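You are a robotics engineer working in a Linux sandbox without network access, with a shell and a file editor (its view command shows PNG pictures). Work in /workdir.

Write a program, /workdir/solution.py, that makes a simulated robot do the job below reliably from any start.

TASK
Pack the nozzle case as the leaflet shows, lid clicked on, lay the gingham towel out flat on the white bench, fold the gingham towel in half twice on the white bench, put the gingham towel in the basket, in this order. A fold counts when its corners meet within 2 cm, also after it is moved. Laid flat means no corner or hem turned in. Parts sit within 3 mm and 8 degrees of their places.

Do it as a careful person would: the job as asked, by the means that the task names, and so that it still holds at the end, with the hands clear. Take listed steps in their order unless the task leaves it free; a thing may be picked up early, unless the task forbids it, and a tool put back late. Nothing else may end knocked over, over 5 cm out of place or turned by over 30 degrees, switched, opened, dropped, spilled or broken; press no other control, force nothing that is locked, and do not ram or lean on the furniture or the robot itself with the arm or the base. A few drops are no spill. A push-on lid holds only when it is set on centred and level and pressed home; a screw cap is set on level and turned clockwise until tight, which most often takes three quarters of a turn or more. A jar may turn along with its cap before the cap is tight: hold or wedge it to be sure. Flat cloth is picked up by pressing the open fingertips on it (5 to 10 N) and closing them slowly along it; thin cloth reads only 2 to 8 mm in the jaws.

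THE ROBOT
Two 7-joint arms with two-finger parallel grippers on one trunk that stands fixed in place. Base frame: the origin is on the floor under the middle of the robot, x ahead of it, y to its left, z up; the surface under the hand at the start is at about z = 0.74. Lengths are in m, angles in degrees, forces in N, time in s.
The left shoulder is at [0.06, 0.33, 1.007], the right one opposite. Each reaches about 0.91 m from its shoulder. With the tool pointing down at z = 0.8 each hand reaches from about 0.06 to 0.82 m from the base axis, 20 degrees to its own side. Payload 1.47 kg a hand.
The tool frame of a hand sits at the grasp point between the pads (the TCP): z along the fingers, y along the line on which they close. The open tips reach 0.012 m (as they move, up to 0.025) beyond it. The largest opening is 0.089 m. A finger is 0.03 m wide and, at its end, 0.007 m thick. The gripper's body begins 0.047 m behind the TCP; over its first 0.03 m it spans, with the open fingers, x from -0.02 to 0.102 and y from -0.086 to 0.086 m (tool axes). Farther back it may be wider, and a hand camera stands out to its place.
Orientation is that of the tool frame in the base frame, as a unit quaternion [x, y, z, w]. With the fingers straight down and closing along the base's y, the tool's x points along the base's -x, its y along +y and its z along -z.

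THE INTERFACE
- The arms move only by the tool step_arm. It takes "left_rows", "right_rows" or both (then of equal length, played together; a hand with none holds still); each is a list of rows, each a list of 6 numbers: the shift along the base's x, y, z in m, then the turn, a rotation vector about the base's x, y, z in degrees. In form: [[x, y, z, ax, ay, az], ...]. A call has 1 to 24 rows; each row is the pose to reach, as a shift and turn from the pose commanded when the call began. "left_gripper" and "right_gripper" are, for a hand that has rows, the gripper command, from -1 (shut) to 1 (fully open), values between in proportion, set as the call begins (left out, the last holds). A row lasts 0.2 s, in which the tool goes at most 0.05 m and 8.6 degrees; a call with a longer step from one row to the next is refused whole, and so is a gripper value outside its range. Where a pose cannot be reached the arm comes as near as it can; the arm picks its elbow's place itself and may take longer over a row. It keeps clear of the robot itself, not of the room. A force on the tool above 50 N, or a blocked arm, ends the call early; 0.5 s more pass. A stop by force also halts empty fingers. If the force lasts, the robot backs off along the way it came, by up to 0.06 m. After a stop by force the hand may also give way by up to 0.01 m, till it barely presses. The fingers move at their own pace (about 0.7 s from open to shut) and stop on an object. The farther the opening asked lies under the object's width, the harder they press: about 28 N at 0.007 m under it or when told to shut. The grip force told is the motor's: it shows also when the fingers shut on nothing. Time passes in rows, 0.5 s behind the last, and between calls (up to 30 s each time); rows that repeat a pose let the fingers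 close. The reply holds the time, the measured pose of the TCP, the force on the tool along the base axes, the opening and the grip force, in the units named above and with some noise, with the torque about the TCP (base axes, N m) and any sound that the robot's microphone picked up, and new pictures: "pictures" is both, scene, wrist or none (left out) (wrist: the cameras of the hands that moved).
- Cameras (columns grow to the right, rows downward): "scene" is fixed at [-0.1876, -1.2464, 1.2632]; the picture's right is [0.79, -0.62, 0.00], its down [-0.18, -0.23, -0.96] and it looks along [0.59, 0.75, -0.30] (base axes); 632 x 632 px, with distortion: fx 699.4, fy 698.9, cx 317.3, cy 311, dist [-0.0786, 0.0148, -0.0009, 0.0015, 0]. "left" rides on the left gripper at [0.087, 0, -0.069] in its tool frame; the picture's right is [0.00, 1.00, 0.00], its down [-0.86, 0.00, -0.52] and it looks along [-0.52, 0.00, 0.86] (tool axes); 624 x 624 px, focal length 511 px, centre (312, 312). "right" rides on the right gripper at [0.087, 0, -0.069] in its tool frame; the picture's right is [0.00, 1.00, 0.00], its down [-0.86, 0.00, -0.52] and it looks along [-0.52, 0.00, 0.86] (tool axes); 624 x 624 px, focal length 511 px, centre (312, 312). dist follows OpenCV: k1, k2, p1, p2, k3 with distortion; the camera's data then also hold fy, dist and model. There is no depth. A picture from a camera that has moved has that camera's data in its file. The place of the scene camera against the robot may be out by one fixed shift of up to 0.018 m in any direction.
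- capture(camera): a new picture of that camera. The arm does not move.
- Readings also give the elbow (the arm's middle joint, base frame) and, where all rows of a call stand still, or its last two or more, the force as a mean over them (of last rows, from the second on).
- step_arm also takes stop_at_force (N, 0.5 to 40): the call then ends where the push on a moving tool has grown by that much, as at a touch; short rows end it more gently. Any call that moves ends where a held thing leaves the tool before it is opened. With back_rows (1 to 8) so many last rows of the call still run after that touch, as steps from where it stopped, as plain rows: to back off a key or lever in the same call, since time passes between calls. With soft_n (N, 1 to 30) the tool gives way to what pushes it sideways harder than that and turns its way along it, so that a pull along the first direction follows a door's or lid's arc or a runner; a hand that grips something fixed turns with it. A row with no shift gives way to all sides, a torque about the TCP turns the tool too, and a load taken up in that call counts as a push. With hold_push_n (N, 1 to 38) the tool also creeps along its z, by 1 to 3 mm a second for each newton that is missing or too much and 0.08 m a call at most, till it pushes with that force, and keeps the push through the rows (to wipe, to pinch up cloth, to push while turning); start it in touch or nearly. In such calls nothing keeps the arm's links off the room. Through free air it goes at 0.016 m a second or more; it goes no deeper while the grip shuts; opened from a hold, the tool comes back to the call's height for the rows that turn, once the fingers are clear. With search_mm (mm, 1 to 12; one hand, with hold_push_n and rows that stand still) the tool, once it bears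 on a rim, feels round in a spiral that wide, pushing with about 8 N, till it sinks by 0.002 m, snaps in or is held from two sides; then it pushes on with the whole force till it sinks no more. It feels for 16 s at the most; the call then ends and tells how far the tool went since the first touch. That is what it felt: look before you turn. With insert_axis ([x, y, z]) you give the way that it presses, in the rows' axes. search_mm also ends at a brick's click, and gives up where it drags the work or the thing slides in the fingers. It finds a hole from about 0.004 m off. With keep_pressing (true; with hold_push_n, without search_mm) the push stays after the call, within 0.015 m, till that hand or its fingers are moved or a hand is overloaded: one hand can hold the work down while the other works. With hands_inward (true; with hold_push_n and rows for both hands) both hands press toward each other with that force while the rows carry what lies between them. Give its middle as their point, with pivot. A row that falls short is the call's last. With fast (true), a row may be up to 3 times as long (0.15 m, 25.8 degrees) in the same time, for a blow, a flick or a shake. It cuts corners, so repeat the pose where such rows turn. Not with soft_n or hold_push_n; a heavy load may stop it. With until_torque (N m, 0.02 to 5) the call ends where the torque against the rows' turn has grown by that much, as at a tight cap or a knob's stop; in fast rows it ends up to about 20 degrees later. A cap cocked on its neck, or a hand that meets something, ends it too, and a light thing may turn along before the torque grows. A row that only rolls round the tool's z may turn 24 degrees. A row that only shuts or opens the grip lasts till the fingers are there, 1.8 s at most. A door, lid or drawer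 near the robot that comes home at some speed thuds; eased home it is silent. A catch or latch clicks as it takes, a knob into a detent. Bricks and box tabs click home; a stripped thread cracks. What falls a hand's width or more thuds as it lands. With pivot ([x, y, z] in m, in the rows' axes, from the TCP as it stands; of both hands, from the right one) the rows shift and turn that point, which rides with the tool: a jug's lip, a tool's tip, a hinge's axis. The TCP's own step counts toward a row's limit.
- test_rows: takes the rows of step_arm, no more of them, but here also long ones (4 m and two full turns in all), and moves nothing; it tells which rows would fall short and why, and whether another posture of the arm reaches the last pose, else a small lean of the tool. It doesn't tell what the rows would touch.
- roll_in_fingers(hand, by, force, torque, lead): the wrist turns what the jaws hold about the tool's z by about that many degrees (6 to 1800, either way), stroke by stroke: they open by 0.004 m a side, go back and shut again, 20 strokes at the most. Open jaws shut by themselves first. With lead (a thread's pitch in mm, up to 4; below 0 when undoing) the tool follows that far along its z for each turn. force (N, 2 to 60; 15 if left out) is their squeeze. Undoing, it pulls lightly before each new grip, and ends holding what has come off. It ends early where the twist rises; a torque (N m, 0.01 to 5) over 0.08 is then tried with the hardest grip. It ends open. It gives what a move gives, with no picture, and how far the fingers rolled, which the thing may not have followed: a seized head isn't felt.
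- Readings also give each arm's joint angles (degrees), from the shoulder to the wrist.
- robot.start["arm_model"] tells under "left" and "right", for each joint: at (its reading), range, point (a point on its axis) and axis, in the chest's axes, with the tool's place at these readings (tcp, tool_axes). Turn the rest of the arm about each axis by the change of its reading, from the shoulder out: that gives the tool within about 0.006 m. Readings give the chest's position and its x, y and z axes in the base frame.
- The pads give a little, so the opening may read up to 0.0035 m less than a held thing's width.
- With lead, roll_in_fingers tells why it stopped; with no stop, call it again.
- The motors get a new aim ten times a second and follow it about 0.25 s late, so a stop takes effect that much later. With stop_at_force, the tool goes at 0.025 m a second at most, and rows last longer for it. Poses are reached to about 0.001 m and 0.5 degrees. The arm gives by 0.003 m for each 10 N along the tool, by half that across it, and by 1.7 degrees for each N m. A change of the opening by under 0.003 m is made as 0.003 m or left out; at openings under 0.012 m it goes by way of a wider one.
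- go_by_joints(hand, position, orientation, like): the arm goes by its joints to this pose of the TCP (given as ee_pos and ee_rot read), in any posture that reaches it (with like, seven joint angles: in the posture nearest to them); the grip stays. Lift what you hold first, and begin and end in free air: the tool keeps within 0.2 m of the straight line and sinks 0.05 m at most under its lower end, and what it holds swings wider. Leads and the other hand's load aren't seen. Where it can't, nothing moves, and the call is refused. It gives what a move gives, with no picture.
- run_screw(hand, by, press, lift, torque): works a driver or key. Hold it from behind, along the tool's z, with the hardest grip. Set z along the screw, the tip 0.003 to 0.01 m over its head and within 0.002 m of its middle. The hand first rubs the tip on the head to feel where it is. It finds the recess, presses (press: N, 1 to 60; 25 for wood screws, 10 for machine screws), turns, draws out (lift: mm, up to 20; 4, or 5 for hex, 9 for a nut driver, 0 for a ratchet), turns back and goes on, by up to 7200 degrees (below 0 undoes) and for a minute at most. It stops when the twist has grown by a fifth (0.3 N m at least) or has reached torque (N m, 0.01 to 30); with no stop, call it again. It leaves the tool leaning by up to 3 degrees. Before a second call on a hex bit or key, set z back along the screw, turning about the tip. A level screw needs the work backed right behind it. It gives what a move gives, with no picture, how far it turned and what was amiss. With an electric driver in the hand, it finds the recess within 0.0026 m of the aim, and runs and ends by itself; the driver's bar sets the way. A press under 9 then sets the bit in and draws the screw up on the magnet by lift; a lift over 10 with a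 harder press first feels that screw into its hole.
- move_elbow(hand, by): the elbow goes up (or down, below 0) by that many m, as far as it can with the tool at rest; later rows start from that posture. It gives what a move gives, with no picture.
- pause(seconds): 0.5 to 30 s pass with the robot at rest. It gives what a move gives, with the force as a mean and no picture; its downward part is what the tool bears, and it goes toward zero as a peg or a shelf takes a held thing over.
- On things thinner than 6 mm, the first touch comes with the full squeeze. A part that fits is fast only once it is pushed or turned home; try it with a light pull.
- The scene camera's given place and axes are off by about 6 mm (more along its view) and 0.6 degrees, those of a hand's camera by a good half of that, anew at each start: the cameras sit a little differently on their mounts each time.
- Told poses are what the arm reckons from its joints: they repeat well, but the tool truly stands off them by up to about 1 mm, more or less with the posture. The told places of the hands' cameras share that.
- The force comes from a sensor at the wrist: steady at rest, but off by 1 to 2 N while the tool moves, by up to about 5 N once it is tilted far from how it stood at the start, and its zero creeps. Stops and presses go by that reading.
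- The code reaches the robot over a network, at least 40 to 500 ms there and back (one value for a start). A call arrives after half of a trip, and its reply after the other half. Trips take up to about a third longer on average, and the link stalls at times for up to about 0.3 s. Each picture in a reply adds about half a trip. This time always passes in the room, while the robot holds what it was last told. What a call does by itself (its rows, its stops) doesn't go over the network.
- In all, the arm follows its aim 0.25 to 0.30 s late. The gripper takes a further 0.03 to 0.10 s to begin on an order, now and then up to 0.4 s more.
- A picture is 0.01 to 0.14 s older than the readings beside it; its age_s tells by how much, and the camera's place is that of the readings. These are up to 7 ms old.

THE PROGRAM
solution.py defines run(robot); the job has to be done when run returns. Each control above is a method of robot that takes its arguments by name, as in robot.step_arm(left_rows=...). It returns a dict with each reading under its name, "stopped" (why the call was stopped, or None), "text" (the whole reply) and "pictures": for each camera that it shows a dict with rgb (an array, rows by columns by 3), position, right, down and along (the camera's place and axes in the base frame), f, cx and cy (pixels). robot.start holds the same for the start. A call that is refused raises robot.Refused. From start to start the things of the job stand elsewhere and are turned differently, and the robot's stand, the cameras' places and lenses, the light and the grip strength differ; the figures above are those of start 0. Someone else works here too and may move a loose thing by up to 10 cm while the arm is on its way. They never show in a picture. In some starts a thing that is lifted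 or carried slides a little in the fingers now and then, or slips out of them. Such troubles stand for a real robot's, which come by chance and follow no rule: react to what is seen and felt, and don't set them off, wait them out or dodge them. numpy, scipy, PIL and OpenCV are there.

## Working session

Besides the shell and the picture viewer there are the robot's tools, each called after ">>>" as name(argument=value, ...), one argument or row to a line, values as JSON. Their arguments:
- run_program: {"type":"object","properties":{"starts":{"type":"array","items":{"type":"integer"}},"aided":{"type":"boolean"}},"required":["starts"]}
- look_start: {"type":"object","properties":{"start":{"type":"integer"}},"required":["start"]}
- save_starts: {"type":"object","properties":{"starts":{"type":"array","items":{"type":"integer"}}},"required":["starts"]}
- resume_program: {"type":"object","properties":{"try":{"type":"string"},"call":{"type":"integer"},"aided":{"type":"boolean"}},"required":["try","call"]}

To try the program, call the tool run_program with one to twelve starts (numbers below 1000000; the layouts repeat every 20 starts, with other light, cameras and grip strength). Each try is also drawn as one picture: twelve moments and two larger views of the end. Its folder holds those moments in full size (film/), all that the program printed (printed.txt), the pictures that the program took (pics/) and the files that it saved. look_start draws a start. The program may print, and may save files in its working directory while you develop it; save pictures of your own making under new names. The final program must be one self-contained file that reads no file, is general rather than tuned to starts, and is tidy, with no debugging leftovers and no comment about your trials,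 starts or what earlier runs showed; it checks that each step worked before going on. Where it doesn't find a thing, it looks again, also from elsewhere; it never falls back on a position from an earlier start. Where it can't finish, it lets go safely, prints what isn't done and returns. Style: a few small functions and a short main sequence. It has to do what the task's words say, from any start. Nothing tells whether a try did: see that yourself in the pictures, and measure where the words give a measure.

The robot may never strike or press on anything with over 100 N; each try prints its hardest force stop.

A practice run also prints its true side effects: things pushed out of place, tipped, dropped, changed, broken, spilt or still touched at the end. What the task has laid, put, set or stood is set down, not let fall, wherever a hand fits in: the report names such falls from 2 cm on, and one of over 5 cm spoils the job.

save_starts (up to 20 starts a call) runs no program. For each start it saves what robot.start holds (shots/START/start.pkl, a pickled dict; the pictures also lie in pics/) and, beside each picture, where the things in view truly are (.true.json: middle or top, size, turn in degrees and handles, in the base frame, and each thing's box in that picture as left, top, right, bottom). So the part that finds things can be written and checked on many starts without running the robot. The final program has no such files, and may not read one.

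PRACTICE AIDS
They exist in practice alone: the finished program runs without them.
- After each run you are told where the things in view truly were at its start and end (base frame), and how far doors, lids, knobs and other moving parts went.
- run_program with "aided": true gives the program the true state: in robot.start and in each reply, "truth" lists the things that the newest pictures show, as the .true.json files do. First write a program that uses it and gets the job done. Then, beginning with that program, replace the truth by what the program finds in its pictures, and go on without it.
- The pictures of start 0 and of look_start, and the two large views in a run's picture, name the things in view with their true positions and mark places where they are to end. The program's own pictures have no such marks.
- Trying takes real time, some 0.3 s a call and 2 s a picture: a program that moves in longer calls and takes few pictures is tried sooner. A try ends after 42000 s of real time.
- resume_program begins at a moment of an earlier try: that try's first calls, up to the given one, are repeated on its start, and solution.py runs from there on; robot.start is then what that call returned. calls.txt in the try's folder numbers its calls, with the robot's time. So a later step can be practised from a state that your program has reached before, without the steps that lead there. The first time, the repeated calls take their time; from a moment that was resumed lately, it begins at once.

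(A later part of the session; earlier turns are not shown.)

```bash
cd /workdir && cat src/e_towel.py src/z_main.py
```

```text
# ---------------------------------------------------------------- handling cloth; a grip holds each hand's fingertip pose

FINGER, CLOTH = 0.0245, BENCH + 0.005
OUTER = {"left": 1, "right": -1}
NEAR, FAR = 1, -1
AHEAD, ASIDE = np.eye(2)
TIP = {"left": (-0.001, -0.013), "right": (0.003, 0.008)}


def by_tips(hand, p, lift=0.0):
    """The pose of the TCP that puts the fingertips at a pose, or that much short of it."""
    tips = p[:3] - rotation(p).apply([0, 0, lift])
    q = leaned(hand, np.r_[tips - rotation(p).apply([0, 0, FINGER]), p[3:]])
    return np.r_[tips - rotation(q).apply([0, 0, FINGER]), q[3:]]


def leaning(grip, lean, way):
    """The grip with the wrists leaned ahead of the fingertips along a way."""
    return {hand: np.r_[p[:4], lean * unit(heading(-way) - p[3])] for hand, p in grip.items()}


def reach(arms, grip, lifts, **options):
    return arms.move({hand: [by_tips(hand, p, lift) for lift in lifts] for hand, p in grip.items()}, **options)


def middle_of(grip):
    return np.mean(list(grip.values()), 0)[:2]


def carry(arms, grip, stops, **options):
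    """Moves the hands as one through stops: x, y and z of their middle, and its turn. Returns the new grip."""
    middle = np.mean(list(grip.values()), 0)[:3]
    way = np.array([np.r_[middle, 0], *stops])
    way = np.vstack([np.linspace(a, b, int(abs(b[3] - a[3]) / 14) + 2)[1:] for a, b in zip(way, way[1:])])
    turns = Rotation.from_euler("z", way[:, 3:], degrees=True)
    paths = {hand: np.c_[way[:, :3] + turns.apply(p[:3] - middle), way[:, 3] + p[3], np.tile(p[4:], (len(way), 1))]
             for hand, p in grip.items()}
    arms.move({hand: [by_tips(hand, p) for p in path] for hand, path in paths.items()}, **options)
    return {hand: path[-1] for hand, path in paths.items()}


def overview(arms, bench):
    """The left hand's view of the whole free space, with the right hand out of its way."""
    arms.move({"left": overhead("left", (bench.front + 0.11, bench.middle), 1.3),
               "right": pose((max(bench.front + 0.12, 0.4), bench.middle - 0.46), 0.92)}, width=WIDE)
    arms.raise_elbow()
    return arms.look("left")


def survey(arms, bench):
    """A view of the towel and its shape; the left hand then comes down well ahead of its shoulder."""
    view = overview(arms, bench)
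    shape = towel_shape(view)
    if shape is None:
        shape, view = look_around(arms, (bench.front + 0.2, bench.middle), 0.5, towel_shape, "towel", "left")
    arms.move({"left": pose((max(bench.front + 0.2, 0.44), bench.middle + 0.15), 0.95)})
    return view, shape


def find_bench(arms):
    bench = Bench(0.3, 0.05, 0.25)
    for _ in range(4):
        guess, bench = bench, free_bench(overview(arms, bench))
        if bench is None:
            bench = look_around(arms, np.add(guess[:2], [0.2, 0]), 0.5, free_bench, "towel", "left")[0]
        if np.abs(np.subtract(guess, bench)[:2]).max() < 0.03:
            break
    return bench


def hover(arms, grip, width, shift_of):
    """Brings the open hands over their spots and corrects these by a close look."""
    reach(arms, grip, [0.08], width=width)
    arms.hold(grip, pictures="wrist")
    for hand, p in grip.items():
        shift = shift_of(hand, arms.view(hand))
        if shift is None:
            raise Setback("the towel is not where it was seen")
        p[:2] += shift


def touch_down(arms, grip, **options):
    """Lowers the fingertips gently; tells whether they got down without meeting anything."""
    reach(arms, grip, [0.047], **options)
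    reach(arms, grip, [0], step=0.005, stop_at_force=4)
    return max(arms.at(hand)[2] - p[2] for hand, p in grip.items()) < FINGER + 0.012


def pinch(arms, grip, width, push=6):
    """Presses the open fingertips on the cloth and slowly draws it up between them; tells whether both hold it."""
    if not touch_down(arms, grip):
        raise Setback("something is in the way")
    arms.hold(grip, rows=3, hold_push_n=push)
    for step in [*np.arange(width - 0.012, 0.0115, -0.012), 0]:
        arms.hold(grip, rows=1 if step else 2, hold_push_n=push, width=step)
    return min(arms.opening(hand) for hand in grip) > 0.001


def release(arms, grip, width=0.028):
    arms.hold(grip, width=width)
    arms.move({hand: by_tips(hand, p, 0.025) + np.outer([0, 0.045], np.eye(6)[2]) for hand, p in grip.items()})


def lift_clear(arms):
    arms.hold(BOTH, width=0.04)
    arms.move({hand: np.r_[arms.at(hand)[:2], max(arms.at(hand)[2], 0.87), arms.at(hand)[3:]] for hand in BOTH})


def put_down(arms, bench):
    """Draws whatever cloth still hangs from the hands down onto the bench and lets go of it."""
    grip = {hand: arms.at(hand) for hand in BOTH if 0.0005 < arms.opening(hand) < 0.015 and arms.at(hand)[2] > BENCH + 0.06}
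    if len(grip) == 1:
        (hand,), (other,) = grip, set(BOTH) - set(grip)
        arms.move({other: pose((max(bench.front + 0.12, 0.4), bench.middle + 0.42 * OUTER[other]), 1.0)}, width=0.04)
        way = [(0.24, 0.0, 1.3), (0.24, -0.17, 1.26), (0.12, 0.16, 0.85), (0.1, 0.19, 0.78)]
        arms.move({hand: [pose((bench.front + x, bench.middle + y * OUTER[hand]), z) for x, y, z in way]}, step=0.04)
    elif grip:
        apart = np.abs(grip["left"] - grip["right"])
        way, length = (-AHEAD, 0.285) if apart[1] > apart[0] else (ASIDE, 0.2)
        lay(arms, grip, length, [bench.front + 0.18, bench.middle] + 0.42 * length * way, way)
    lift_clear(arms)


def stretch(arms, grip):
    """Moves the hands apart till the edge between them is just taut."""
    def pull():
        arms.hold(BOTH, rows=3)
        return (arms.last["right_contact_force"][1] - arms.last["left_contact_force"][1]) / 2

    def spaced(gap):
        return {hand: np.r_[p[0], middle_of(grip)[1] + OUTER[hand] * gap / 2, p[2:]] for hand, p in grip.items()}
    slack = pull()
    reach(arms, spaced(0.48), [0], step=0.01, stop_at_force=3)
    gap = arms.at("left")[1] - arms.at("right")[1]
    while pull() - slack > 1.2 and gap > 0.2:
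        gap -= 0.008
        reach(arms, spaced(gap), [0])
    return spaced(gap)


def lay(arms, grip, length, end, way, turn=0.0, drag=0.02, height=0.007):
    """Lands the foot of the hanging cloth and draws it out flat along a way, the hands ending at end."""
    grip = carry(arms, grip, [(*end - (length + drag + 0.05) * way, BENCH + length + 0.03, turn)], step=0.04, rest=2)
    stops = [(length + drag - 0.02, length - 0.015), (0.04, height + 0.018), (0, height)]
    return carry(arms, grip, [(*end - back * way, BENCH + up, 0) for back, up in stops], step=0.04)


# ---------------------------------------------------------------- spreading and folding the towel

def hem(shape, side):
    """The near or far hem: its corner for each hand, and its turn."""
    left, right = shape.corners[[0, 1] if side == NEAR else [3, 2]]
    return {"left": left, "right": right}, heading(left - right) - 90


def inside(bench, shape, side, across, along):
    """A grip that closes across the hem, inside both of its corners and clear of what stands beside them."""
    corners, turn = hem(shape, side)
    grip = {}
    for hand, corner in corners.items():
        inset = max(along, OUTER[hand] * (corner[1] - bench.middle) - bench.half + 0.018)
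        spot = corner + side * across * unit(turn) - OUTER[hand] * inset * unit(turn + 90)
        grip[hand] = pose(spot, CLOTH, 180 - 90 * OUTER[hand] + turn)
    return grip


def flaw(shape, side):
    """How much is turned in along the near or far hem."""
    first = 0 if side == NEAR else 2
    return max(shape.blunt[first:first + 2].max(), (TOWEL[0] - shape.sides[first]) / 3)


def is_flat(shape):
    return max(flaw(shape, NEAR), flaw(shape, FAR)) < 0.014 and shape.sides[[1, 3]].min() > 0.295 and shape.area > 0.97


def spread(arms, bench, shape, side, flip):
    """Hangs the towel from the corners of a hem and lays it down, turned over or not; returns where that hem ends."""
    corners, turn = hem(shape, side)
    grip, heaped = inside(bench, shape, side, 0.01, 0.01), shape.area < 0.6
    if heaped:
        grip, turn = {hand: pose(corner + TIP[hand], CLOTH) for hand, corner in corners.items()}, 0
    hover(arms, grip, 0.04, lambda hand, view: corner_shift(view, corners[hand], turn + OUTER[hand] * (90 + 45 * side)))
    if not pinch(arms, grip, 0.04):
        raise Setback("missed a corner")
    gap = np.linalg.norm(grip["left"][:2] - grip["right"][:2]) - 0.02
    high = {hand: pose((bench.front + 0.22, bench.middle + OUTER[hand] * gap / 2), 1.075, p[3] - turn, -15 * heaped)
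            for hand, p in grip.items()}
    arms.move({hand: [by_tips(hand, grip[hand], 0.05), by_tips(hand, high[hand])] for hand in BOTH})
    grip = stretch(arms, high)
    bunched = (0.45 - grip["left"][1] + grip["right"][1]) * np.sign(arms.opening("right") - arms.opening("left"))
    way = side if flip else -side
    end = (bench.front + (0.325 if way > 0 else 0.055), bench.middle + np.clip(0.42 * bunched, -0.033, 0.033))
    release(arms, lay(arms, grip, 0.285, np.array(end), way * AHEAD))
    return -way


def centre(arms, bench, shape):
    """Slides the towel back to the middle if its far hem is too close to what stands behind; returns its shape."""
    off = np.array([bench.front + 0.345 - shape.corners[:, 0].max(), bench.middle - shape.corners[:, 1].mean()])
    if off[0] > -0.012:
        return shape
    if not touch_down(arms, inside(bench, shape, NEAR, 0.05, 0.08), width=0):
        raise Setback("something is in the way")
    arms.hold(BOTH, rows=3, hold_push_n=5)
    arms.move({hand: arms.at(hand) + np.r_[off, 0, 0, 0, 0] for hand in BOTH}, step=0.012, hold_push_n=5)
    arms.rise(BOTH, 0.08)
    return survey(arms, bench)[1]


def iron(arms, bench, shape, side):
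    """Strokes the corners of a hem outwards, just over the cloth, and presses them flat."""
    ends = inside(bench, shape, side, 0.0, 0.009)
    if touch_down(arms, inside(bench, shape, side, 0.06, 0.03), width=0):
        reach(arms, ends, [-0.001], step=0.015)
        arms.hold(BOTH, rows=4, hold_push_n=8)
    arms.rise(BOTH, 0.075)


def uncurl(arms, shape, side):
    """Arches the corners of a hem between the fingers, which takes any upward curl out of them."""
    corners, turn = hem(shape, side)
    out = {hand: OUTER[hand] * (90 + 45 * side) for hand in BOTH}
    grip = {hand: pose(corners[hand] - 0.024 * unit(turn + out[hand]), CLOTH, 180 + turn - out[hand]) for hand in BOTH}
    hover(arms, grip, 0.044, lambda hand, view: corner_shift(view, corners[hand], turn + out[hand]))
    if touch_down(arms, grip):
        for width in (0.044, 0.034, 0.024, 0.044):
            arms.hold(BOTH, rows=3, hold_push_n=6, width=width)
    reach(arms, grip, [0.08])


def smooth(arms, bench, shape, held):
    for side in (held, -held):
        if side == held or flaw(shape, side) > 0.012:
            iron(arms, bench, shape, side)
    shape = centre(arms, bench, survey(arms, bench)[1])
    for side in V['uncurl']:
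        uncurl(arms, shape, side)


def flatten(arms, bench):
    """Spreads the towel till it lies flat; a hem that comes out tucked under is brought on top by turning it over."""
    held, next_step = FAR, "spread"
    for _ in range(10):
        shape = survey(arms, bench)[1]
        if next_step == "check" and is_flat(shape):
            return
        step, next_step = next_step, "spread"
        try:
            if step == "smooth" and shape.area > 0.95:
                smooth(arms, bench, shape, held)
                next_step = "check"
            else:
                flip = shape.area < 0.6 or flaw(shape, -held) > max(0.02, flaw(shape, held))
                side = NEAR if shape.area < 0.6 else held if flip else -held
                held = spread(arms, bench, centre(arms, bench, shape) if side == FAR else shape, side, flip)
                next_step = "spread" if flip else "smooth"
        except Setback:
            put_down(arms, bench)
            next_step = step
    raise Setback("the towel does not lie flat")


def lift_middle(arms, view, shape, layers, yaws):
    """Lifts the towel along its middle with a far and a near hand (yaws, in this order), so that it hangs double."""
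    near, far = middle_line(shape)
    turn, length, width = heading(far - near), TOWEL[layers - 1] / 2 - 0.02, 0.03 + 0.01 * layers
    spots = far - (0.024, 0.03)[layers - 1] * unit(turn), near + (0.024, 0.018)[layers - 1] * unit(turn)
    grip = {hand: pose(spot, CLOTH, yaw + turn) for (hand, yaw), spot in zip(yaws.items(), spots)}
    reach(arms, {hand: p + [0, 0.12 * OUTER[hand], 0, 0, 0, 0] for hand, p in grip.items()}, [0.13], width=width)
    hover(arms, grip, width, lambda hand, close: weave_shift(close, view, grip[hand][:2]))
    if not pinch(arms, grip, width, 8):
        arms.hold(BOTH, rows=3, hold_push_n=8, width=width)
        reach(arms, grip, [0.07])
        stand_aside(arms, grip)
        raise Setback("missed the towel")
    here = middle_of(grip)
    return carry(arms, grip, [(*here, CLOTH + 0.02, 0), (*here, BENCH + length + 0.035, -turn)], step=0.035), length


def stand_aside(arms, grip):
    reach(arms, {hand: p * [1, 1, 1, 1, 0, 0] + [0, 0.1 * OUTER[hand], 0, 0, 0, 0] for hand, p in grip.items()}, [0.12])


def fold_once(arms, bench, view, shape):
    """Folds the towel across its length, turns it a quarter and lays it down with the crease near."""
    side = V['side'] or (1 if bench.middle > 0.04 else -1)
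    grip, length = lift_middle(arms, view, shape, 1, {hand: 180 - 90 * (OUTER[hand] + side) for hand in BOTH[::side]})
    end = np.array([np.clip(0.4, bench.front + 0.06, bench.front + 0.08), np.clip(0, bench.middle - 0.07, bench.middle + 0.07)])
    grip = carry(arms, grip, [(bench.front + 0.22, end[1], BENCH + length + 0.035, 90 * side)], step=0.035)
    grip = lay(arms, leaning(grip, V['lean1'], -AHEAD), length, end, -AHEAD, drag=0.02, height=V['h1'])
    release(arms, grip, 0.02)
    stand_aside(arms, grip)


def fold_again(arms, bench, view, shape):
    """Folds the towel again and lays it down with the new crease to the left, flat at its open end only."""
    grip, length = lift_middle(arms, view, shape, 2, {"left": 180, "right": 180})
    for hand, lean, rise in zip(BOTH, V['lean2'], (1, -1)):
        grip.update(leaning({hand: grip[hand] + [0, 0, rise * V['dz'], 0, 0, 0]}, lean, ASIDE))
    grip = lay(arms, grip, length, np.array([bench.front + 0.19, bench.middle + 0.02]), ASIDE, drag=0.05, height=V['h2'])
    release(arms, grip, 0.02)
    stand_aside(arms, grip)


def folds_in(shape):
    """How often the towel is folded, going by its sides; None if it is neither flat nor neatly folded."""
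    for folds, size in enumerate([TOWEL, TOWEL[::-1] / [1, 2], TOWEL[::-1] / 2]):
        if np.abs(shape.sides - np.tile(size, 2)).max() < 0.03:
            return folds


def fold_twice(arms, bench):
    for _ in range(7):
        view, shape = survey(arms, bench)
        folds = folds_in(shape)
        if folds == 2:
            return
        if folds is None:
            flatten(arms, bench)
            continue
        try:
            (fold_once, fold_again)[folds](arms, bench, view, shape)
        except Setback:
            put_down(arms, bench)
    raise Setback("the folds do not come out right")


def take_crease(arms, shape):
    """Takes the raised crease of the folded towel by its middle, without pressing on the layers."""
    near, far = shape.corners[[0, 3]]
    spot, turn = near + V['share'] * (far - near), heading(far - near)
    grip = leaning({"left": pose(spot - V['inset'] * unit(turn + 90), BENCH, 180 + turn)}, V['relean'], unit(turn + 90))
    hover(arms, grip, 0.046, lambda hand, view: edge_shift(view, spot, turn + 90))
    for width in (0.046, 0.03, 0.015, 0):
        grip["left"][2] = BENCH + max(V['low'], (width / 2 + 0.007) * np.sin(np.radians(V['relean'])) + 0.002)
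        if width > 0.04:
            touch_down(arms, grip)
        else:
            reach(arms, grip, [0], width=width, rest=1)
    if arms.opening("left") < 0.001:
        release(arms, grip, 0.046)
        raise Setback("missed the crease")
    return grip


def to_basket(arms, grip, basket):
    """Draws the folded towel by its crease low over the basket's rim and lays it on the bottom."""
    way, turn = unit(basket[2] + 90), basket[2] + 180 - grip["left"][3]
    middle = basket[:2] + (V['share'] - 0.5) * TOWEL[0] / 2 * unit(basket[2])
    grip = carry(arms, leaning(grip, 0, way), [(*middle_of(grip), BENCH + 0.02, 0), (*middle - 0.23 * way, BENCH + 0.03, turn)], step=0.025)
    stops = [(-0.15, 0.1), (-0.04, 0.1), (0.045, 0.035), (0.055, V['h3'])]
    release(arms, carry(arms, grip, [(*middle + along * way, BENCH + up, 0) for along, up in stops], step=0.02))


def stow(arms, bench):
    """Brings the folded towel into the basket and looks whether it lies within the rim."""
    for _ in range(4):
        arms.hold(LEFT, width=WIDE)
        basket, view = look_around(arms, (bench.front + 0.17, bench.middle + 0.39), 0.52, find_basket, "basket", "left")
        if lies_in(towel_shape(view, BENCH + 0.012), basket):
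            return
        shape = survey(arms, bench)[1]
        if folds_in(shape) != 2:
            raise Setback("the towel does not lie folded on the bench or in the basket")
        try:
            to_basket(arms, take_crease(arms, shape), basket)
        except Setback:
            lift_clear(arms)
    raise Setback("the towel does not come along")


# ---------------------------------------------------------------- the job

def attempt(step, recover, arms, *args, tries=3):
    """Runs a step; after a setback the hands let go safely and the step begins anew with a look."""
    for left in reversed(range(tries)):
        try:
            return step(arms, *args)
        except (Setback, arms.robot.Refused):
            recover(arms)
            if not left:
                raise


def run(robot):
    arms = Arms(robot)
    to_do = ["pack the nozzles", "click the lid on", "lay the towel flat", "fold it twice", "put it in the basket"]
    try:
        case = attempt(pack_nozzles, stand_down, arms)
        to_do.pop(0)
        attempt(close_lid, stand_down, arms, case)
        to_do.pop(0)
        bench = attempt(find_bench, lift_clear, arms)
        for step in (flatten, fold_twice, stow):
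            attempt(step, lift_clear, arms, bench, tries=2)
            to_do.pop(0)
        print("The case is packed and shut, and the towel lies folded in the basket.")
    except (Setback, robot.Refused) as trouble:
        print(f"Stopped: {trouble}. Not done: {', '.join(to_do)}.")
```

```bash
cd /workdir && cat src/c_case.py src/d_see.py
```

```text
# ---------------------------------------------------------------- seeing the case, its lid and the nozzles

TRAY, PLATE, CARRY = 0.744, 0.756, 0.85
Box = namedtuple("Box", "name size height tints contrast")
CASE = Box("nozzle case", np.array([0.057, 0.158]), 0.006, (0.33, 0.26), 0.45)
LID = Box("lid", np.array([0.056, 0.157]), 0.051, (0.06, 0.1, 0.14), 0.13)
Nozzle = namedtuple("Nozzle", "name height tip grip width row")
LARGE = Nozzle("large nozzle", 0.0325, 0.0063, 0.034, 0.0212, 0.0115)
SMALL = Nozzle("small nozzle", 0.0302, 0.0026, 0.032, 0.015, -0.014)
PEGS = [(kind, along) for kind in (LARGE, SMALL) for along in np.arange(1.5, -2, -1) * 0.0372]


def tealness(view):
    red, green, blue = cv2.GaussianBlur(view.rgb, (0, 0), 0.8).transpose(2, 0, 1) + 12
    teal = np.log((green + blue) / (2 * red))
    return teal - np.percentile(teal[view.grey > np.median(view.grey)], 30)


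def box_sides(view, teal, box, places, full, foot=TRAY):
    """How clearly each side of a box shows (0 to 1), for each of its places (x, y, heading)."""
    normal = np.array([[1, 0], [-1, 0], [0, 1], [0, -1]])[:, None]
    rim = (normal + np.abs(normal[..., ::-1]) * np.linspace(-0.85, 0.85, 10)[:, None]) * box.size / 2
    axes = np.stack([unit(places[:, 2]), unit(places[:, 2] + 90)], 1)[:, None]
    rim, normal = places[:, None, None, :2] + rim @ axes, normal @ axes
    z = foot + box.height * (((view.position[:2] - rim) * normal).sum(-1) < 0)
    seen, drop = view.sees(at_height(rim, z), 4), 0
    for d in (0.0005, 0.0015, 0.004):
        inner, outer = (view.sample(teal, at_height(rim + s * d * normal, z)) for s in (-1, 1))
        drop += np.clip((inner - outer) / full, -1, 1) / 3
    return (drop * seen).sum(-1) / np.maximum(seen.sum(-1), 5)


def fit_box(view, box, guess, span=0.012, full=None):
    """The place of a box near a guess, or None unless a long side and an end show clearly."""
    teal, full = tealness(view), full or box.contrast
    place, _ = search(lambda p: box_sides(view, teal, box, p, full).sum(1), guess, np.array([span, span, 6]), steps=9)
    sides = box_sides(view, teal, box, place[None], full)[0]
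    return place if min(sides[:2].max(), sides[2:].max()) > 0.45 else None


def find_box(view, box):
    """The place of the case (strong teal) or of the lid (pale teal); None if it is not seen."""
    teal = cv2.GaussianBlur(tealness(view), (0, 0), 1.5)
    if box is LID:
        teal *= 1 - cv2.dilate(cv2.erode(np.uint8(teal > 0.33), np.ones((7, 7))), np.ones((15, 15)))
    for tint in box.tints:
        _, blobs, stats, _ = cv2.connectedComponentsWithStats(np.uint8(teal > tint))
        for blob in np.flatnonzero(stats[1:, cv2.CC_STAT_AREA] > 600) + 1:
            spots = view.on_plane(np.argwhere(blobs == blob)[:, ::-1], TRAY + box.height / 2)
            centre, size, angle = cv2.minAreaRect(np.float32(spots))
            if np.all(np.abs(np.log(np.sort(size) / box.size)) < 0.35 + 5 * box.height):
                place = fit_box(view, box, np.r_[centre, wrap(angle + 90 * (size[0] > size[1]), period=180)])
                if place is not None:
                    return place


def tip_score(view, kind, feet):
    """How much the picture looks like an upright nozzle on each foot: a dark hole in a crisp, lone ring."""
    light = np.log(view.grey + 10)
    detail = np.minimum(np.abs(light - cv2.GaussianBlur(light, (0, 0), 2)) / 0.12, 1)
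    around = at_height(unit(np.arange(0, 360, 22.5)), 0.0)

    def ring(image, radius):
        return view.sample(image, feet[:, None] + around * radius + [0, 0, kind.height])
    wall = np.maximum(ring(light, kind.tip), ring(light, kind.tip + 0.002))
    dark = np.sort(np.clip((wall - ring(light, 0.4 * kind.tip).mean(1, keepdims=True)) / 0.35, -1, 1))[:, :6]
    crisp = ring(detail, kind.tip) + 0.5 * ring(detail, 0.7 * kind.tip) - ring(detail, kind.tip + 0.003)
    return dark.mean(1) + crisp.mean(1) - 0.3 * ring(light, kind.tip + 0.003).std(1)


def fit_nozzle(view, kind, guess, span, foot=TRAY):
    return search(lambda xy: tip_score(view, kind, at_height(xy, foot)), guess, span, int(span / 0.0005) | 5, 2)


def loose_nozzle(view, kind, case, not_at):
    """The clearest nozzle of a kind that stands beside the case, or None."""
    spots = view.on_plane(np.mgrid[24:600:2, 24:600:2].reshape(2, -1).T, TRAY + kind.height)
    local = (spots - case[:2]) @ unit(case[2] + np.array([0, 90])).T
    free = np.any(np.abs(local) > CASE.size / 2 + 0.01, 1)
    for spot in not_at:
        free &= np.linalg.norm(spots - spot, axis=1) > 0.008
    scores = tip_score(view, kind, at_height(spots[free], TRAY))
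    return spots[free][np.argmax(scores)] if scores.max() > 1.3 else None


def peg_at(case, kind, along):
    return case[:2] + kind.row * unit(case[2]) + along * unit(case[2] + 90)


def empty_pegs(view, case):
    return [(kind, along) for kind, along in PEGS
            if fit_nozzle(view, kind, peg_at(case, kind, along), 0.002, PLATE)[1] < 1.55]


# ---------------------------------------------------------------- packing the case

def look_around(arms, near, height, finder, what, hand="right"):
    """Looks down at a point, then from around it, till the finder sees what it is after."""
    for shift in [(0, 0), (-0.08, 0.1), (-0.08, -0.1), (0.08, -0.1), (0.08, 0.1)]:
        try:
            arms.move({hand: overhead(hand, np.add(near[:2], shift), BENCH + height)})
        except Setback:
            continue
        view = arms.look(hand)
        found = finder(view)
        if found is not None:
            return found, view
    raise Setback(f"cannot see the {what}")


def survey_case(arms, near):
    """Finds the case again and looks at it from straight above."""
    for _ in range(3):
        aim = near[:2] - [0.06, 0]
        near, view = look_around(arms, aim, 0.33, lambda v: find_box(v, CASE), CASE.name)
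        if np.linalg.norm(view.position[:2] - near[:2]) < 0.09:
            break
    return near, view


def pick_nozzle(arms, kind, spot, yaw):
    """Takes the nozzle seen at a spot; returns where it stood, or None if it is not there."""
    for _ in range(3):
        arms.move({"right": pose(spot, 0.835, yaw)}, width=kind.width + 0.013)
        spot, score = fit_nozzle(arms.look("right"), kind, spot, 0.012)
        if score < 1.5:
            return None
        if np.linalg.norm(spot - arms.at("right")[:2]) < 0.004:
            break
    arms.move({"right": pose(spot, 0.808, yaw)})
    if not arms.move({"right": pose(spot, TRAY + kind.grip, yaw)}, step=0.005, stop_at_force=5):
        arms.hold(RIGHT, width=0)
    taken = abs(arms.opening("right") - kind.width) < 0.003
    if not taken:
        arms.hold(RIGHT, width=kind.width + 0.013)
    arms.move({"right": pose(spot, CARRY, yaw)})
    return spot if taken else None


def held_foot(arms, view, kind):
    """Where the held nozzle's foot is, from the TCP; the cone reads thinner as it slides down."""
    if arms.opening("right") < kind.width - 0.008:
        raise Setback(f"the {kind.name} slipped out")
    here, slides = arms.at("right"), np.linspace(-0.014, 0.014, 57)
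    feet = at_height(slides[:, None] * unit(here[3]), 2.4 * (arms.opening("right") - kind.width) - kind.grip)
    tips, around = here[:3] + feet[:, None] + [0, 0, kind.height], at_height(unit(np.arange(0, 360, 11.25)), 0.0)
    inner, ring, outer = (view.sample(np.log(view.grey + 10), tips + around * (kind.tip + r)) for r in (-6e-4, 0, 6e-4))
    best = np.argmax(np.minimum(np.abs(inner - ring) + np.abs(outer - ring), 0.5).mean(1))
    return feet[best] * ([1, 1, 1] if abs(slides[best]) > 0.0035 else [0, 0, 1])


def set_nozzle(arms, xy, z, foot):
    """Lowers the held nozzle till it touches; tells how far above z its foot stopped."""
    yaw = arms.at("right")[3]
    arms.move({"right": pose(xy - foot[:2], z + 0.025 - foot[2], yaw)})
    arms.move({"right": pose(xy - foot[:2], z - 0.007 - foot[2], yaw)}, step=0.005, stop_at_force=3)
    return arms.at("right")[2] + foot[2] - z


def let_go(arms, hands, by=0.008, height=0.06):
    arms.hold(hands, width=max(arms.opening(hand) for hand in hands) + by)
    arms.rise(hands, height)


def stand_down(arms):
    """Stands whatever the right hand holds down where it is and lifts the hand clear."""
    here = arms.at("right")
    if arms.last["right_gripper_force"] > 5 and arms.opening("right") > 0.005:
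        arms.move({"right": pose(here[:2], TRAY + 0.02, here[3])}, step=0.005, stop_at_force=4)
    let_go(arms, RIGHT)


def seat_nozzle(arms, kind, along, case, origin):
    """Carries the held nozzle to its peg; one that does not go on is put back where it stood."""
    for _ in range(4):
        arms.move({"right": pose(peg_at(case, kind, along), CARRY, case[2] + 180)})
        view = arms.look("right")
        foot, seen = held_foot(arms, view, kind), fit_box(view, CASE, case)
        case = survey_case(arms, case)[0] if seen is None else seen
        if seen is not None and np.linalg.norm(peg_at(case, kind, along) - arms.at("right")[:2]) < 0.005:
            if set_nozzle(arms, peg_at(case, kind, along), PLATE, foot) < 0.011:
                return let_go(arms, RIGHT)
            arms.rise(RIGHT, 0.03)
    arms.move({"right": pose(origin, CARRY, case[2] + 180)})
    set_nozzle(arms, origin, TRAY, held_foot(arms, arms.look("right"), kind))
    let_go(arms, RIGHT)


def pack_nozzles(arms):
    """Fills the pegs in the leaflet's order, large nozzles first; returns the place of the case."""
    case, _ = look_around(arms, (0.5, -0.33), 0.5, lambda v: find_box(v, CASE), CASE.name)
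    not_at = []
    for _ in range(16):
        arms.move({"right": overhead("right", case[:2] - [0.06, 0], BENCH + 0.33)}, width=WIDE)
        case, view = survey_case(arms, case)
        empty = empty_pegs(view, case)
        if not empty:
            return case
        kind, along = empty[0]
        spot = loose_nozzle(view, kind, case, not_at)
        if spot is None:
            spot, _ = look_around(arms, case[:2] - 0.12 * unit(case[2]), 0.28,
                                  lambda v: loose_nozzle(v, kind, case, not_at), kind.name)
        origin = pick_nozzle(arms, kind, spot, case[2] + 180)
        if origin is None:
            not_at = not_at[-3:] + [spot]
        else:
            not_at = []
            seat_nozzle(arms, kind, along, case, origin)
    raise Setback("the nozzles do not all sit on their pegs")


def pick_lid(arms, lid, foot):
    """Takes the lid across its width, a little off its middle so that the camera sees its end."""
    yaw = wrap(lid[2] + 90, 150, 180)
    grip = lid[:2] - 0.005 * unit(yaw)
    arms.move({"right": [pose(grip, 0.85, yaw), pose(grip, foot + 0.08, yaw)]}, width=0.076)
    if not arms.move({"right": pose(grip, foot + 0.046, yaw)}, step=0.005, stop_at_force=5):
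        arms.hold(RIGHT, width=0)
    taken = abs(arms.opening("right") - LID.size[0]) < 0.005
    if not taken:
        arms.hold(RIGHT, width=0.076)
    arms.move({"right": pose(grip, 0.86, yaw)})
    return taken


def align_lid(arms, case):
    """The pose that brings the held lid straight over the case."""
    for _ in range(3):
        yaw = wrap(case[2] + 90, 150, 180)
        arms.move({"right": pose(case[:2] - 0.035 * unit(yaw), 0.86, yaw)})
        view, here = arms.look("right"), arms.at("right")
        if arms.opening("right") < LID.size[0] - 0.01:
            raise Setback("the lid slipped out")
        seen = fit_box(view, CASE, case, full=0.12)
        if seen is not None:
            slides = np.linspace(-0.007, 0.025, 129)
            places = at_height(here[:2] + slides[:, None] * unit(here[3]), here[3] - 90)
            end = box_sides(view, tealness(view), LID, places, 0.25, here[2] - 0.047)[:, 3]
            yaw = wrap(seen[2] + 90, yaw, 180)
            return pose(seen[:2] - (slides[np.argmax(end)] + 0.0015) * unit(yaw), 0.86, yaw), seen
        arms.move({"right": pose(here[:2], 0.95, yaw)})
        case = survey_case(arms, case)[0]
    raise Setback("lost sight of the case")


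def press_lid(arms, case):
    """Presses the middle of the lid with shut fingertips; tells whether it is home."""
    yaw = arms.at("right")[3]
    arms.move({"right": pose(case[:2], 0.85, yaw)})
    arms.move({"right": pose(case[:2], 0.84, yaw)}, width=0, rest=3)
    arms.move({"right": pose(case[:2], 0.815, yaw)}, step=0.005, stop_at_force=4)
    arms.hold(RIGHT, rows=10, hold_push_n=36)
    arms.hold(RIGHT, rows=5, hold_push_n=6)
    top = arms.at("right")[2] - 0.0245
    arms.move({"right": pose(case[:2], 0.87, yaw)})
    return top < TRAY + CASE.height + LID.height + 0.002


def close_lid(arms, case):
    case = survey_case(arms, case)[0]
    lid, foot = look_around(arms, case[:2] + 0.04 * unit(case[2]), 0.33, lambda v: find_box(v, LID), LID.name)[0], TRAY
    for _ in range(5):
        arms.move({"right": pose(lid[:2], 0.88, wrap(lid[2] + 90, 150, 180))}, width=WIDE)
        seen = fit_box(arms.look("right"), LID, lid) if foot == TRAY else lid
        if seen is None or not pick_lid(arms, seen, foot):
            lid = look_around(arms, lid, 0.33, lambda v: find_box(v, LID), LID.name)[0]
            continue
        over, case = align_lid(arms, case)
        arms.move({"right": [over, over - [0, 0, 0.045, 0, 0, 0]]}, step=0.025)
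        arms.move({"right": over - [0, 0, 0.075, 0, 0, 0]}, step=0.003, stop_at_force=4)
        arms.hold(RIGHT, rows=4, hold_push_n=12)
        arms.hold(RIGHT, rows=2, hold_push_n=3)
        let_go(arms, RIGHT, by=0.015)
        if press_lid(arms, case):
            return
        lid, foot = case, PLATE
    raise Setback("the lid does not click on")


# ---------------------------------------------------------------- seeing the bench, the towel and the basket

TOWEL = np.array([0.473, 0.312])
BASKET, RIM = np.array([0.231, 0.306]), 0.785
Bench = namedtuple("Bench", "front middle half")


def disc(mm):
    return cv2.getStructuringElement(cv2.MORPH_ELLIPSE, (2 * mm + 1, 2 * mm + 1))


class Plan:
    """A view redrawn from straight above, one pixel a millimetre, with x down the rows."""

    def __init__(self, view, centre=None, half=(300, 330), z=BENCH + 0.002):
        self.origin = (view.position[:2] + [0.04, 0] if centre is None else centre) - np.array(half) / 1000
        points = at_height(self.origin + np.mgrid[:2 * half[0] + 1, :2 * half[1] + 1].transpose(1, 2, 0) / 1000, z)
        white = np.median(view.rgb[view.grey > np.percentile(view.grey, 85)], 0)
        rgb = cv2.remap(view.rgb / white, np.float32(view.project(points)), None, cv2.INTER_LINEAR, borderValue=(0.7,) * 3)
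        red, green, blue = np.log(cv2.GaussianBlur(rgb, (0, 0), 1) + 0.06).transpose(2, 0, 1)
        self.grey, self.brown = (red + green + blue) / 3, green - blue
        self.pink = np.minimum(red - green, (red + 2 * blue) / 3 - green + 0.03)

    def towel(self):
        red = cv2.dilate(cv2.erode(np.uint8(self.pink > 0.26), disc(1)), disc(22))
        return cv2.morphologyEx(red * (self.pink > 0.075), cv2.MORPH_CLOSE, disc(14))

    def outline(self, mask):
        """The outline of the largest patch of a mask, in the base frame; None if there is none to speak of."""
        outlines = cv2.findContours(np.uint8(mask), cv2.RETR_EXTERNAL, cv2.CHAIN_APPROX_NONE)[0]
        outlines = [outline for outline in outlines if cv2.contourArea(outline) > 0.01 * mask.size]
        return self.origin + max(outlines, key=cv2.contourArea)[:, 0, ::-1] / 1000 if outlines else None


def free_bench(view):
    """The bench's front edge, and the middle and half the width of the free space around the towel, or None."""
    plan = Plan(view)
    towel = plan.towel()
    if plan.outline(towel) is None:
        return None
    middle = int(np.nonzero(towel)[1].mean())
    profile = np.median(np.exp(plan.grey[:, max(middle - 120, 0):middle + 120]), 1)
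    front = np.argmax(profile[6:350] - profile[:344]) + 3
    grey = cv2.GaussianBlur(plan.grey, (0, 0), 1)
    edges = (np.abs(2 * grey - np.roll(grey, 4, 1) - np.roll(grey, -4, 1)) > 0.12) > cv2.dilate(towel, disc(25))
    taken = np.r_[0, np.flatnonzero(edges[front + 40:front + 340].sum(0) > 8), len(grey.T)]
    right, left = plan.origin[1] + np.array([taken[taken <= middle].max(), taken[taken > middle].min()]) / 1000
    return Bench(plan.origin[0] + front / 1000, (left + right) / 2, (left - right) / 2)


def find_basket(view):
    """The middle of the basket and the heading of its length; None unless all of it is seen."""
    plan = Plan(view, z=RIM)
    outline = plan.outline(cv2.morphologyEx(np.uint8(plan.brown > 0.2), cv2.MORPH_OPEN, disc(2)))
    if outline is not None:
        centre, size, angle = cv2.minAreaRect(np.float32(outline))
        if np.all(np.abs(np.sort(size) - BASKET) < 0.015):
            return np.r_[centre, wrap(angle + 90 * (size[0] < size[1]), period=180)]


Shape = namedtuple("Shape", "outline corners sides blunt area")


def towel_shape(view, z=BENCH + 0.002):
    """The towel's corners (near left, near right, far right, far left), the sides after them and how blunt they are."""
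    plan = Plan(view, z=z)
    outline = plan.outline(plan.towel())
    if outline is None:
        return None
    outwards = wrap(cv2.minAreaRect(np.float32(outline))[2], period=90) + np.array([135, 225, 315, 45])
    corners = outline[np.argmax(outline @ unit(outwards).T, 0)]
    blunt = []
    for corner, outward in zip(corners, outwards):
        around = outline[np.linalg.norm(outline - corner, axis=1) < 0.06] - corner
        blunt.append((around @ unit(outward + np.array([-45, 45])).T).max(0).sum() / np.sqrt(2))
    sides = np.linalg.norm(np.roll(corners, -1, 0) - corners, axis=1)
    return Shape(outline, corners, sides, np.array(blunt), cv2.contourArea(np.float32(outline)) / TOWEL.prod())


def lies_in(shape, basket):
    if shape is None or shape.area < 0.2:
        return False
    return np.all(np.abs((shape.outline - basket[:2]) @ unit(basket[2] + np.array([90, 0])).T) < BASKET / 2)


def middle_line(shape):
    """The near and far ends of the line half way between the towel's left and right sides."""
    near, far = shape.corners[:2].mean(0), shape.corners[2:].mean(0)
    axes, length = unit(heading(far - near) + np.array([0, 90])), np.linalg.norm(far - near)
    local = (shape.outline - near) @ axes.T
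    local = local[np.abs(local[:, 0] / length - 0.5) < 0.4]
    line = np.mean([np.polyfit(*local[local[:, 1] * side > 0].T, 1) for side in (-1, 1)], 0)
    return [near + np.array([along, np.polyval(line, along)]) @ axes for along in (0, length)]


def corner_shift(close, corner, outward):
    """How far a corner of the towel lies off its expected place in a close view; None if it is not there."""
    plan = Plan(close, corner, (60, 60))
    outline = plan.outline(plan.towel())
    if outline is not None:
        out = (outline - corner) @ unit(outward) - np.maximum(np.linalg.norm(outline - corner, axis=1) - 0.03, 0) / 2
        shift = outline[out > out.max() - 0.0015].mean(0) - corner
        return shift if np.linalg.norm(shift) < 0.025 else None


def edge_shift(close, spot, outward):
    """How far the edge of the folded towel lies beyond a spot in a close view; None if it is not there."""
    plan = Plan(close, spot, (40, 60), BENCH + 0.012)
    outline = plan.outline(plan.towel())
    if outline is not None:
        out, along = ((outline - spot) @ unit(outward + np.array([0, 90])).T).T
        shift = out[np.abs(along) < 0.015].max(initial=-1)
        return shift * unit(outward) if abs(shift) < 0.025 else None


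def weave_shift(close, far, spot):
    """How far the checks at a spot of a far view lie off it in a close view; None unless the two agree."""
    fit = cv2.matchTemplate(Plan(close, spot, (41, 41)).pink, Plan(far, spot, (30, 30)).pink, cv2.TM_CCOEFF_NORMED)
    return (np.array(np.unravel_index(fit.argmax(), fit.shape)) - 11) / 1000 if fit.max() > 0.7 else None
```

```bash
cd /workdir && cat m_full.py devhook.py build.py; cat sumf2.py
```

```text
trace('free_bench','find_basket','weave_shift','corner_shift','edge_shift','touch_down')
TAG=['start']; STAGE=['']
_survey=survey
def survey(arms,bench):
    view,s=_survey(arms,bench)
    log('STATE',TAG[0],np.round(s.sides*1000).astype(int).tolist(),np.round(s.blunt*1000).astype(int).tolist(),'%.3f'%s.area); return view,s
def after(name,tag=None,state=None):
    f=globals()[name]
    def g(arms,*a,**k):
        if state: TAG[0]=state(*a)
        try: r=f(arms,*a,**k)
        except Setback as e: log('MISS',name,e); TAG[0]+='miss'; raise
        if name=='stretch': log('GAP %.0f'%((r['left'][1]-r['right'][1])*1000))
        if tag and STAGE[0]: scene(arms,tag+STAGE[0])
        return r
    globals()[name]=g
after('pinch','pinched'); after('lay','laid'); after('stretch'); after('take_crease','pinched')
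after('spread',state=lambda b,s,side,flip:f'spread{"nf"[int(flip)]}{side}'); after('iron',state=lambda *a:'wiped'); after('uncurl',state=lambda *a:'flat')
after('fold_once',state=lambda *a:'fold1'); after('fold_again',state=lambda *a:'fold2'); after('centre')
_carry=carry
def carry(arms,grip,stops,**o):
    r=_carry(arms,grip,stops,**o)
    if STAGE[0] and (o.get('rest') or STAGE[0]=='3'): scene(arms,'hang'+STAGE[0])
    return r

def stage(name,tag):
    f=globals()[name]
    def g(arms,*a,**k):
        STAGE[0]=tag; log('STEP',name,arms.last['time_s'])
        try: return f(arms,*a,**k)
        except Exception as e: log('SETBACK',name,repr(e)[:150]); raise
    globals()[name]=g
for n,t in (('pack_nozzles',''),('close_lid',''),('flatten',''),('fold_once','1'),('fold_again','2'),('stow','3'),('stand_down',''),('put_down','')): stage(n,t)
trace('find_box','pick_nozzle','held_foot','set_nozzle','empty_pegs','pick_lid','press_lid','align_lid')
_to_basket=to_basket
def to_basket(arms,*a):
    log('   w0.000 hold_push  o%.1f'%(arms.opening('left')*1000)); log('SCENE x_pinched3'); _to_basket(arms,*a)
_lies_in=lies_in
def lies_in(s,b):
    r=_lies_in(s,b)
    if r: log('STATE basket',np.round(s.sides*1000).astype(int).tolist())
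    return r
ORDER=[906,907,918,913,914,912,916,904,910,902,901,911]
v=ORDER.index(START) if START in ORDER else 0
V=dict(lean2=[(60,15),(68,30),(60,40),(68,45)][v%4],uncurl=[(FAR,),(FAR,NEAR)][v//2%2 if v%8<4 else 1-v//2%2],side=0,lean1=55,h1=0.015,dz=[.005,.004,.003,.003][v%4],h2=[.013,.015,.015,.016][v%4],share=0.45,inset=0.011,relean=20,low=0.006,h3=0.015)
log('VAR',{k:str(V[k]).replace(',','') for k in ('lean2','uncurl')})
import pickle, os, time, builtins
np.set_printoptions(precision=4, suppress=True, linewidth=200)
START=int(os.getcwd().split('start')[-1].split('_')[0]) if 'start' in os.getcwd() else -1
T0=time.time(); _log=open('log.txt','a'); _n=[0]; TRUTH={}
def log(*a):
    _log.write(' '.join(str(x) for x in a)+'\n'); _log.flush()
def short(x):
    if isinstance(x,(Arms,View)): return ''
    if hasattr(x,'_fields') and hasattr(x,'name'): return x.name
    if isinstance(x,(tuple,list)): return '('+' '.join(short(y) for y in x)+')'
    if isinstance(x,dict): return '{'+' '.join(k[0]+':'+short(y) for k,y in x.items())+'}'
    if isinstance(x,np.ndarray) and x.size>16: return 'arr'
    if isinstance(x,float): return '%.4f'%x
    if callable(x): return ''
    return str(x).replace('\n','')
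def trace(*names):
    for name in names:
        def wrapf(f,name=name):
            def g(*a,**k):
                try: r=f(*a,**k)
                except Exception as e: log('  !',name,short(a),'RAISED',repr(e)[:200]); raise
                log('  >',name,short(a)[:150],'=',short(r)[:300]); return r
            return g
        globals()[name]=wrapf(globals()[name])
_look=Arms.look
def save(self,cam,p,tag):
    _n[0]+=1; name=f'{_n[0]:03d}_{cam}_{tag}'; q=dict(p); rgb=q.pop('rgb'); cv2.imwrite(name+'.png',rgb[...,::-1])
    q['last']={k:x for k,x in self.last.items() if k not in('pictures','truth','text','arm_model')}; q['mount']=self.mount.get(cam); return name,q
def look(self,hand):
    import sys
    v=_look(self,hand); fr=sys._getframe(1)
    name,q=save(self,hand,self.last['pictures'][hand],fr.f_code.co_name.replace('<','').replace('>','')); q['truth']=self.last.get('truth'); pickle.dump(q,open(name+'.pkl','wb'))
    log('LOOK',name,'t=',self.last['time_s'],'real=%.0f'%(time.time()-T0),'mountq %.2f'%self.mount[hand][1]); logtruth(q['truth'])
    return v
Arms.look=look
def scene(self,tag):
    r=self.robot.capture(camera='scene'); name,q=save(self,'scene',r['pictures']['scene'],tag); q['truth']=r.get('truth'); pickle.dump(q,open(name+'.pkl','wb')); log('SCENE',name); logtruth(q['truth'])
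def logtruth(T):
    for t in T or []:
        if t['name']=='gingham towel':
            s=str(t['own_corners'])+' top %s open %s'%(t['top_z'],t['lies_open'])
            if TRUTH.get('towel')!=s: TRUTH['towel']=s; log('     TRUE towel',s)
        elif 'nozzle' in t['name'] and 'leaflet' not in t['name']:
            key=(t['name'],)+tuple(np.round(np.array(t['centre'])/0.004).astype(int))
            if key not in TRUTH: TRUTH[key]=1; log('     TRUE',t['name'],t['centre'],t['yaw'],'tilt',t['tilt'],t['foot_top_z'])
_play=Arms.play
def play(self,rows,width=None,**o):
    try: return _play(self,rows,width,**o)
    finally:
        l=self.last
        if 'pictures' not in o: log('   ',l['time_s'],*[f"{h[0]}{np.round(self.at(h),4).tolist()[:3]}y{self.at(h)[3]:.0f} F{l[h+'_contact_force']} o{l[h+'_opening']*1000:.1f} e{np.round(l[h+'_elbow'],2).tolist()}" for h in rows],'' if width is None else 'w%.3f'%width,o or '',('STOP '+l['stopped'][:110]) if l['stopped'] else '',*[x for x in l['text'].split('\n') if x.startswith('heard') or 'leant' in x])
Arms.play=play
import sys,glob
# usage: build.py [dev_main.py]  -> solution.py
src=''.join(open(f).read() for f in sorted(glob.glob('/workdir/src/[a-y]_*.py')))
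if len(sys.argv)>1:
    src+=(open('/workdir/src/z_main.py').read() if glob.glob('/workdir/src/z_main.py') else '')+'\n'+open('/workdir/devhook.py').read()+'\n'+open(sys.argv[1]).read()
else: src+=open('/workdir/src/z_main.py').read()
open('/workdir/solution.py','w').write(src); compile(src,'solution.py','exec'); print(len(src.split('\n')),'lines')
import sys,re,ast,glob,numpy as np
def fmt(v): return '('+' '.join('%d'%round(x) for x in v)+')'
def mx(C,n): return max(np.linalg.norm((p-q)[:n]) for p in C for q in C)
for d in sorted(glob.glob(f'runs/{sys.argv[1]}_*')):
    L=open(d+'/log.txt').read().split('\n'); C=None; out=[]; tag=None; on=False; last=''
    def show(tag):
        if C is None: return
        if '1' in tag: out.append(f'{tag}{fmt(C[0]-C[1])}{fmt(C[3]-C[2])}')
        else: out.append(f'\n    {tag} '+''.join(fmt(c) for c in C-np.r_[C.mean(0)[:2],740])+f' {mx(C,2):.0f}/{mx(C,3):.0f} z{top:.0f}')
    for i,l in enumerate(L):
        m=re.search(r'TRUE towel (\[\[.*\]\]) top (\S+)',l)
        if m: C,top=np.array(ast.literal_eval(m[1]))*1000,(float(m[2])-.74)*1000
        if tag and 'TRUE' not in l: show(tag); tag=None
        if l.startswith('VAR'): out.append(' '.join(re.findall(r': ([^,}]+)',l)))
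        if l.startswith('SCENE'):
            t=l.split('_')[-1]
            if 'pinched' in t: on=True; out.append(last)
            if on and t in sys.argv[2:]: tag=t
        elif l.startswith('STATE') and on: show(l.split()[1])
        elif 'w0.000' in l and 'hold_push' in l and '> ' not in l: last='s'+'/'.join(re.findall(r' o(\d\S+)',l))
        elif l.startswith(('SETBACK','MISS')) and on: out.append(l[:50])
    if on: print(d[-3:],*out)
```

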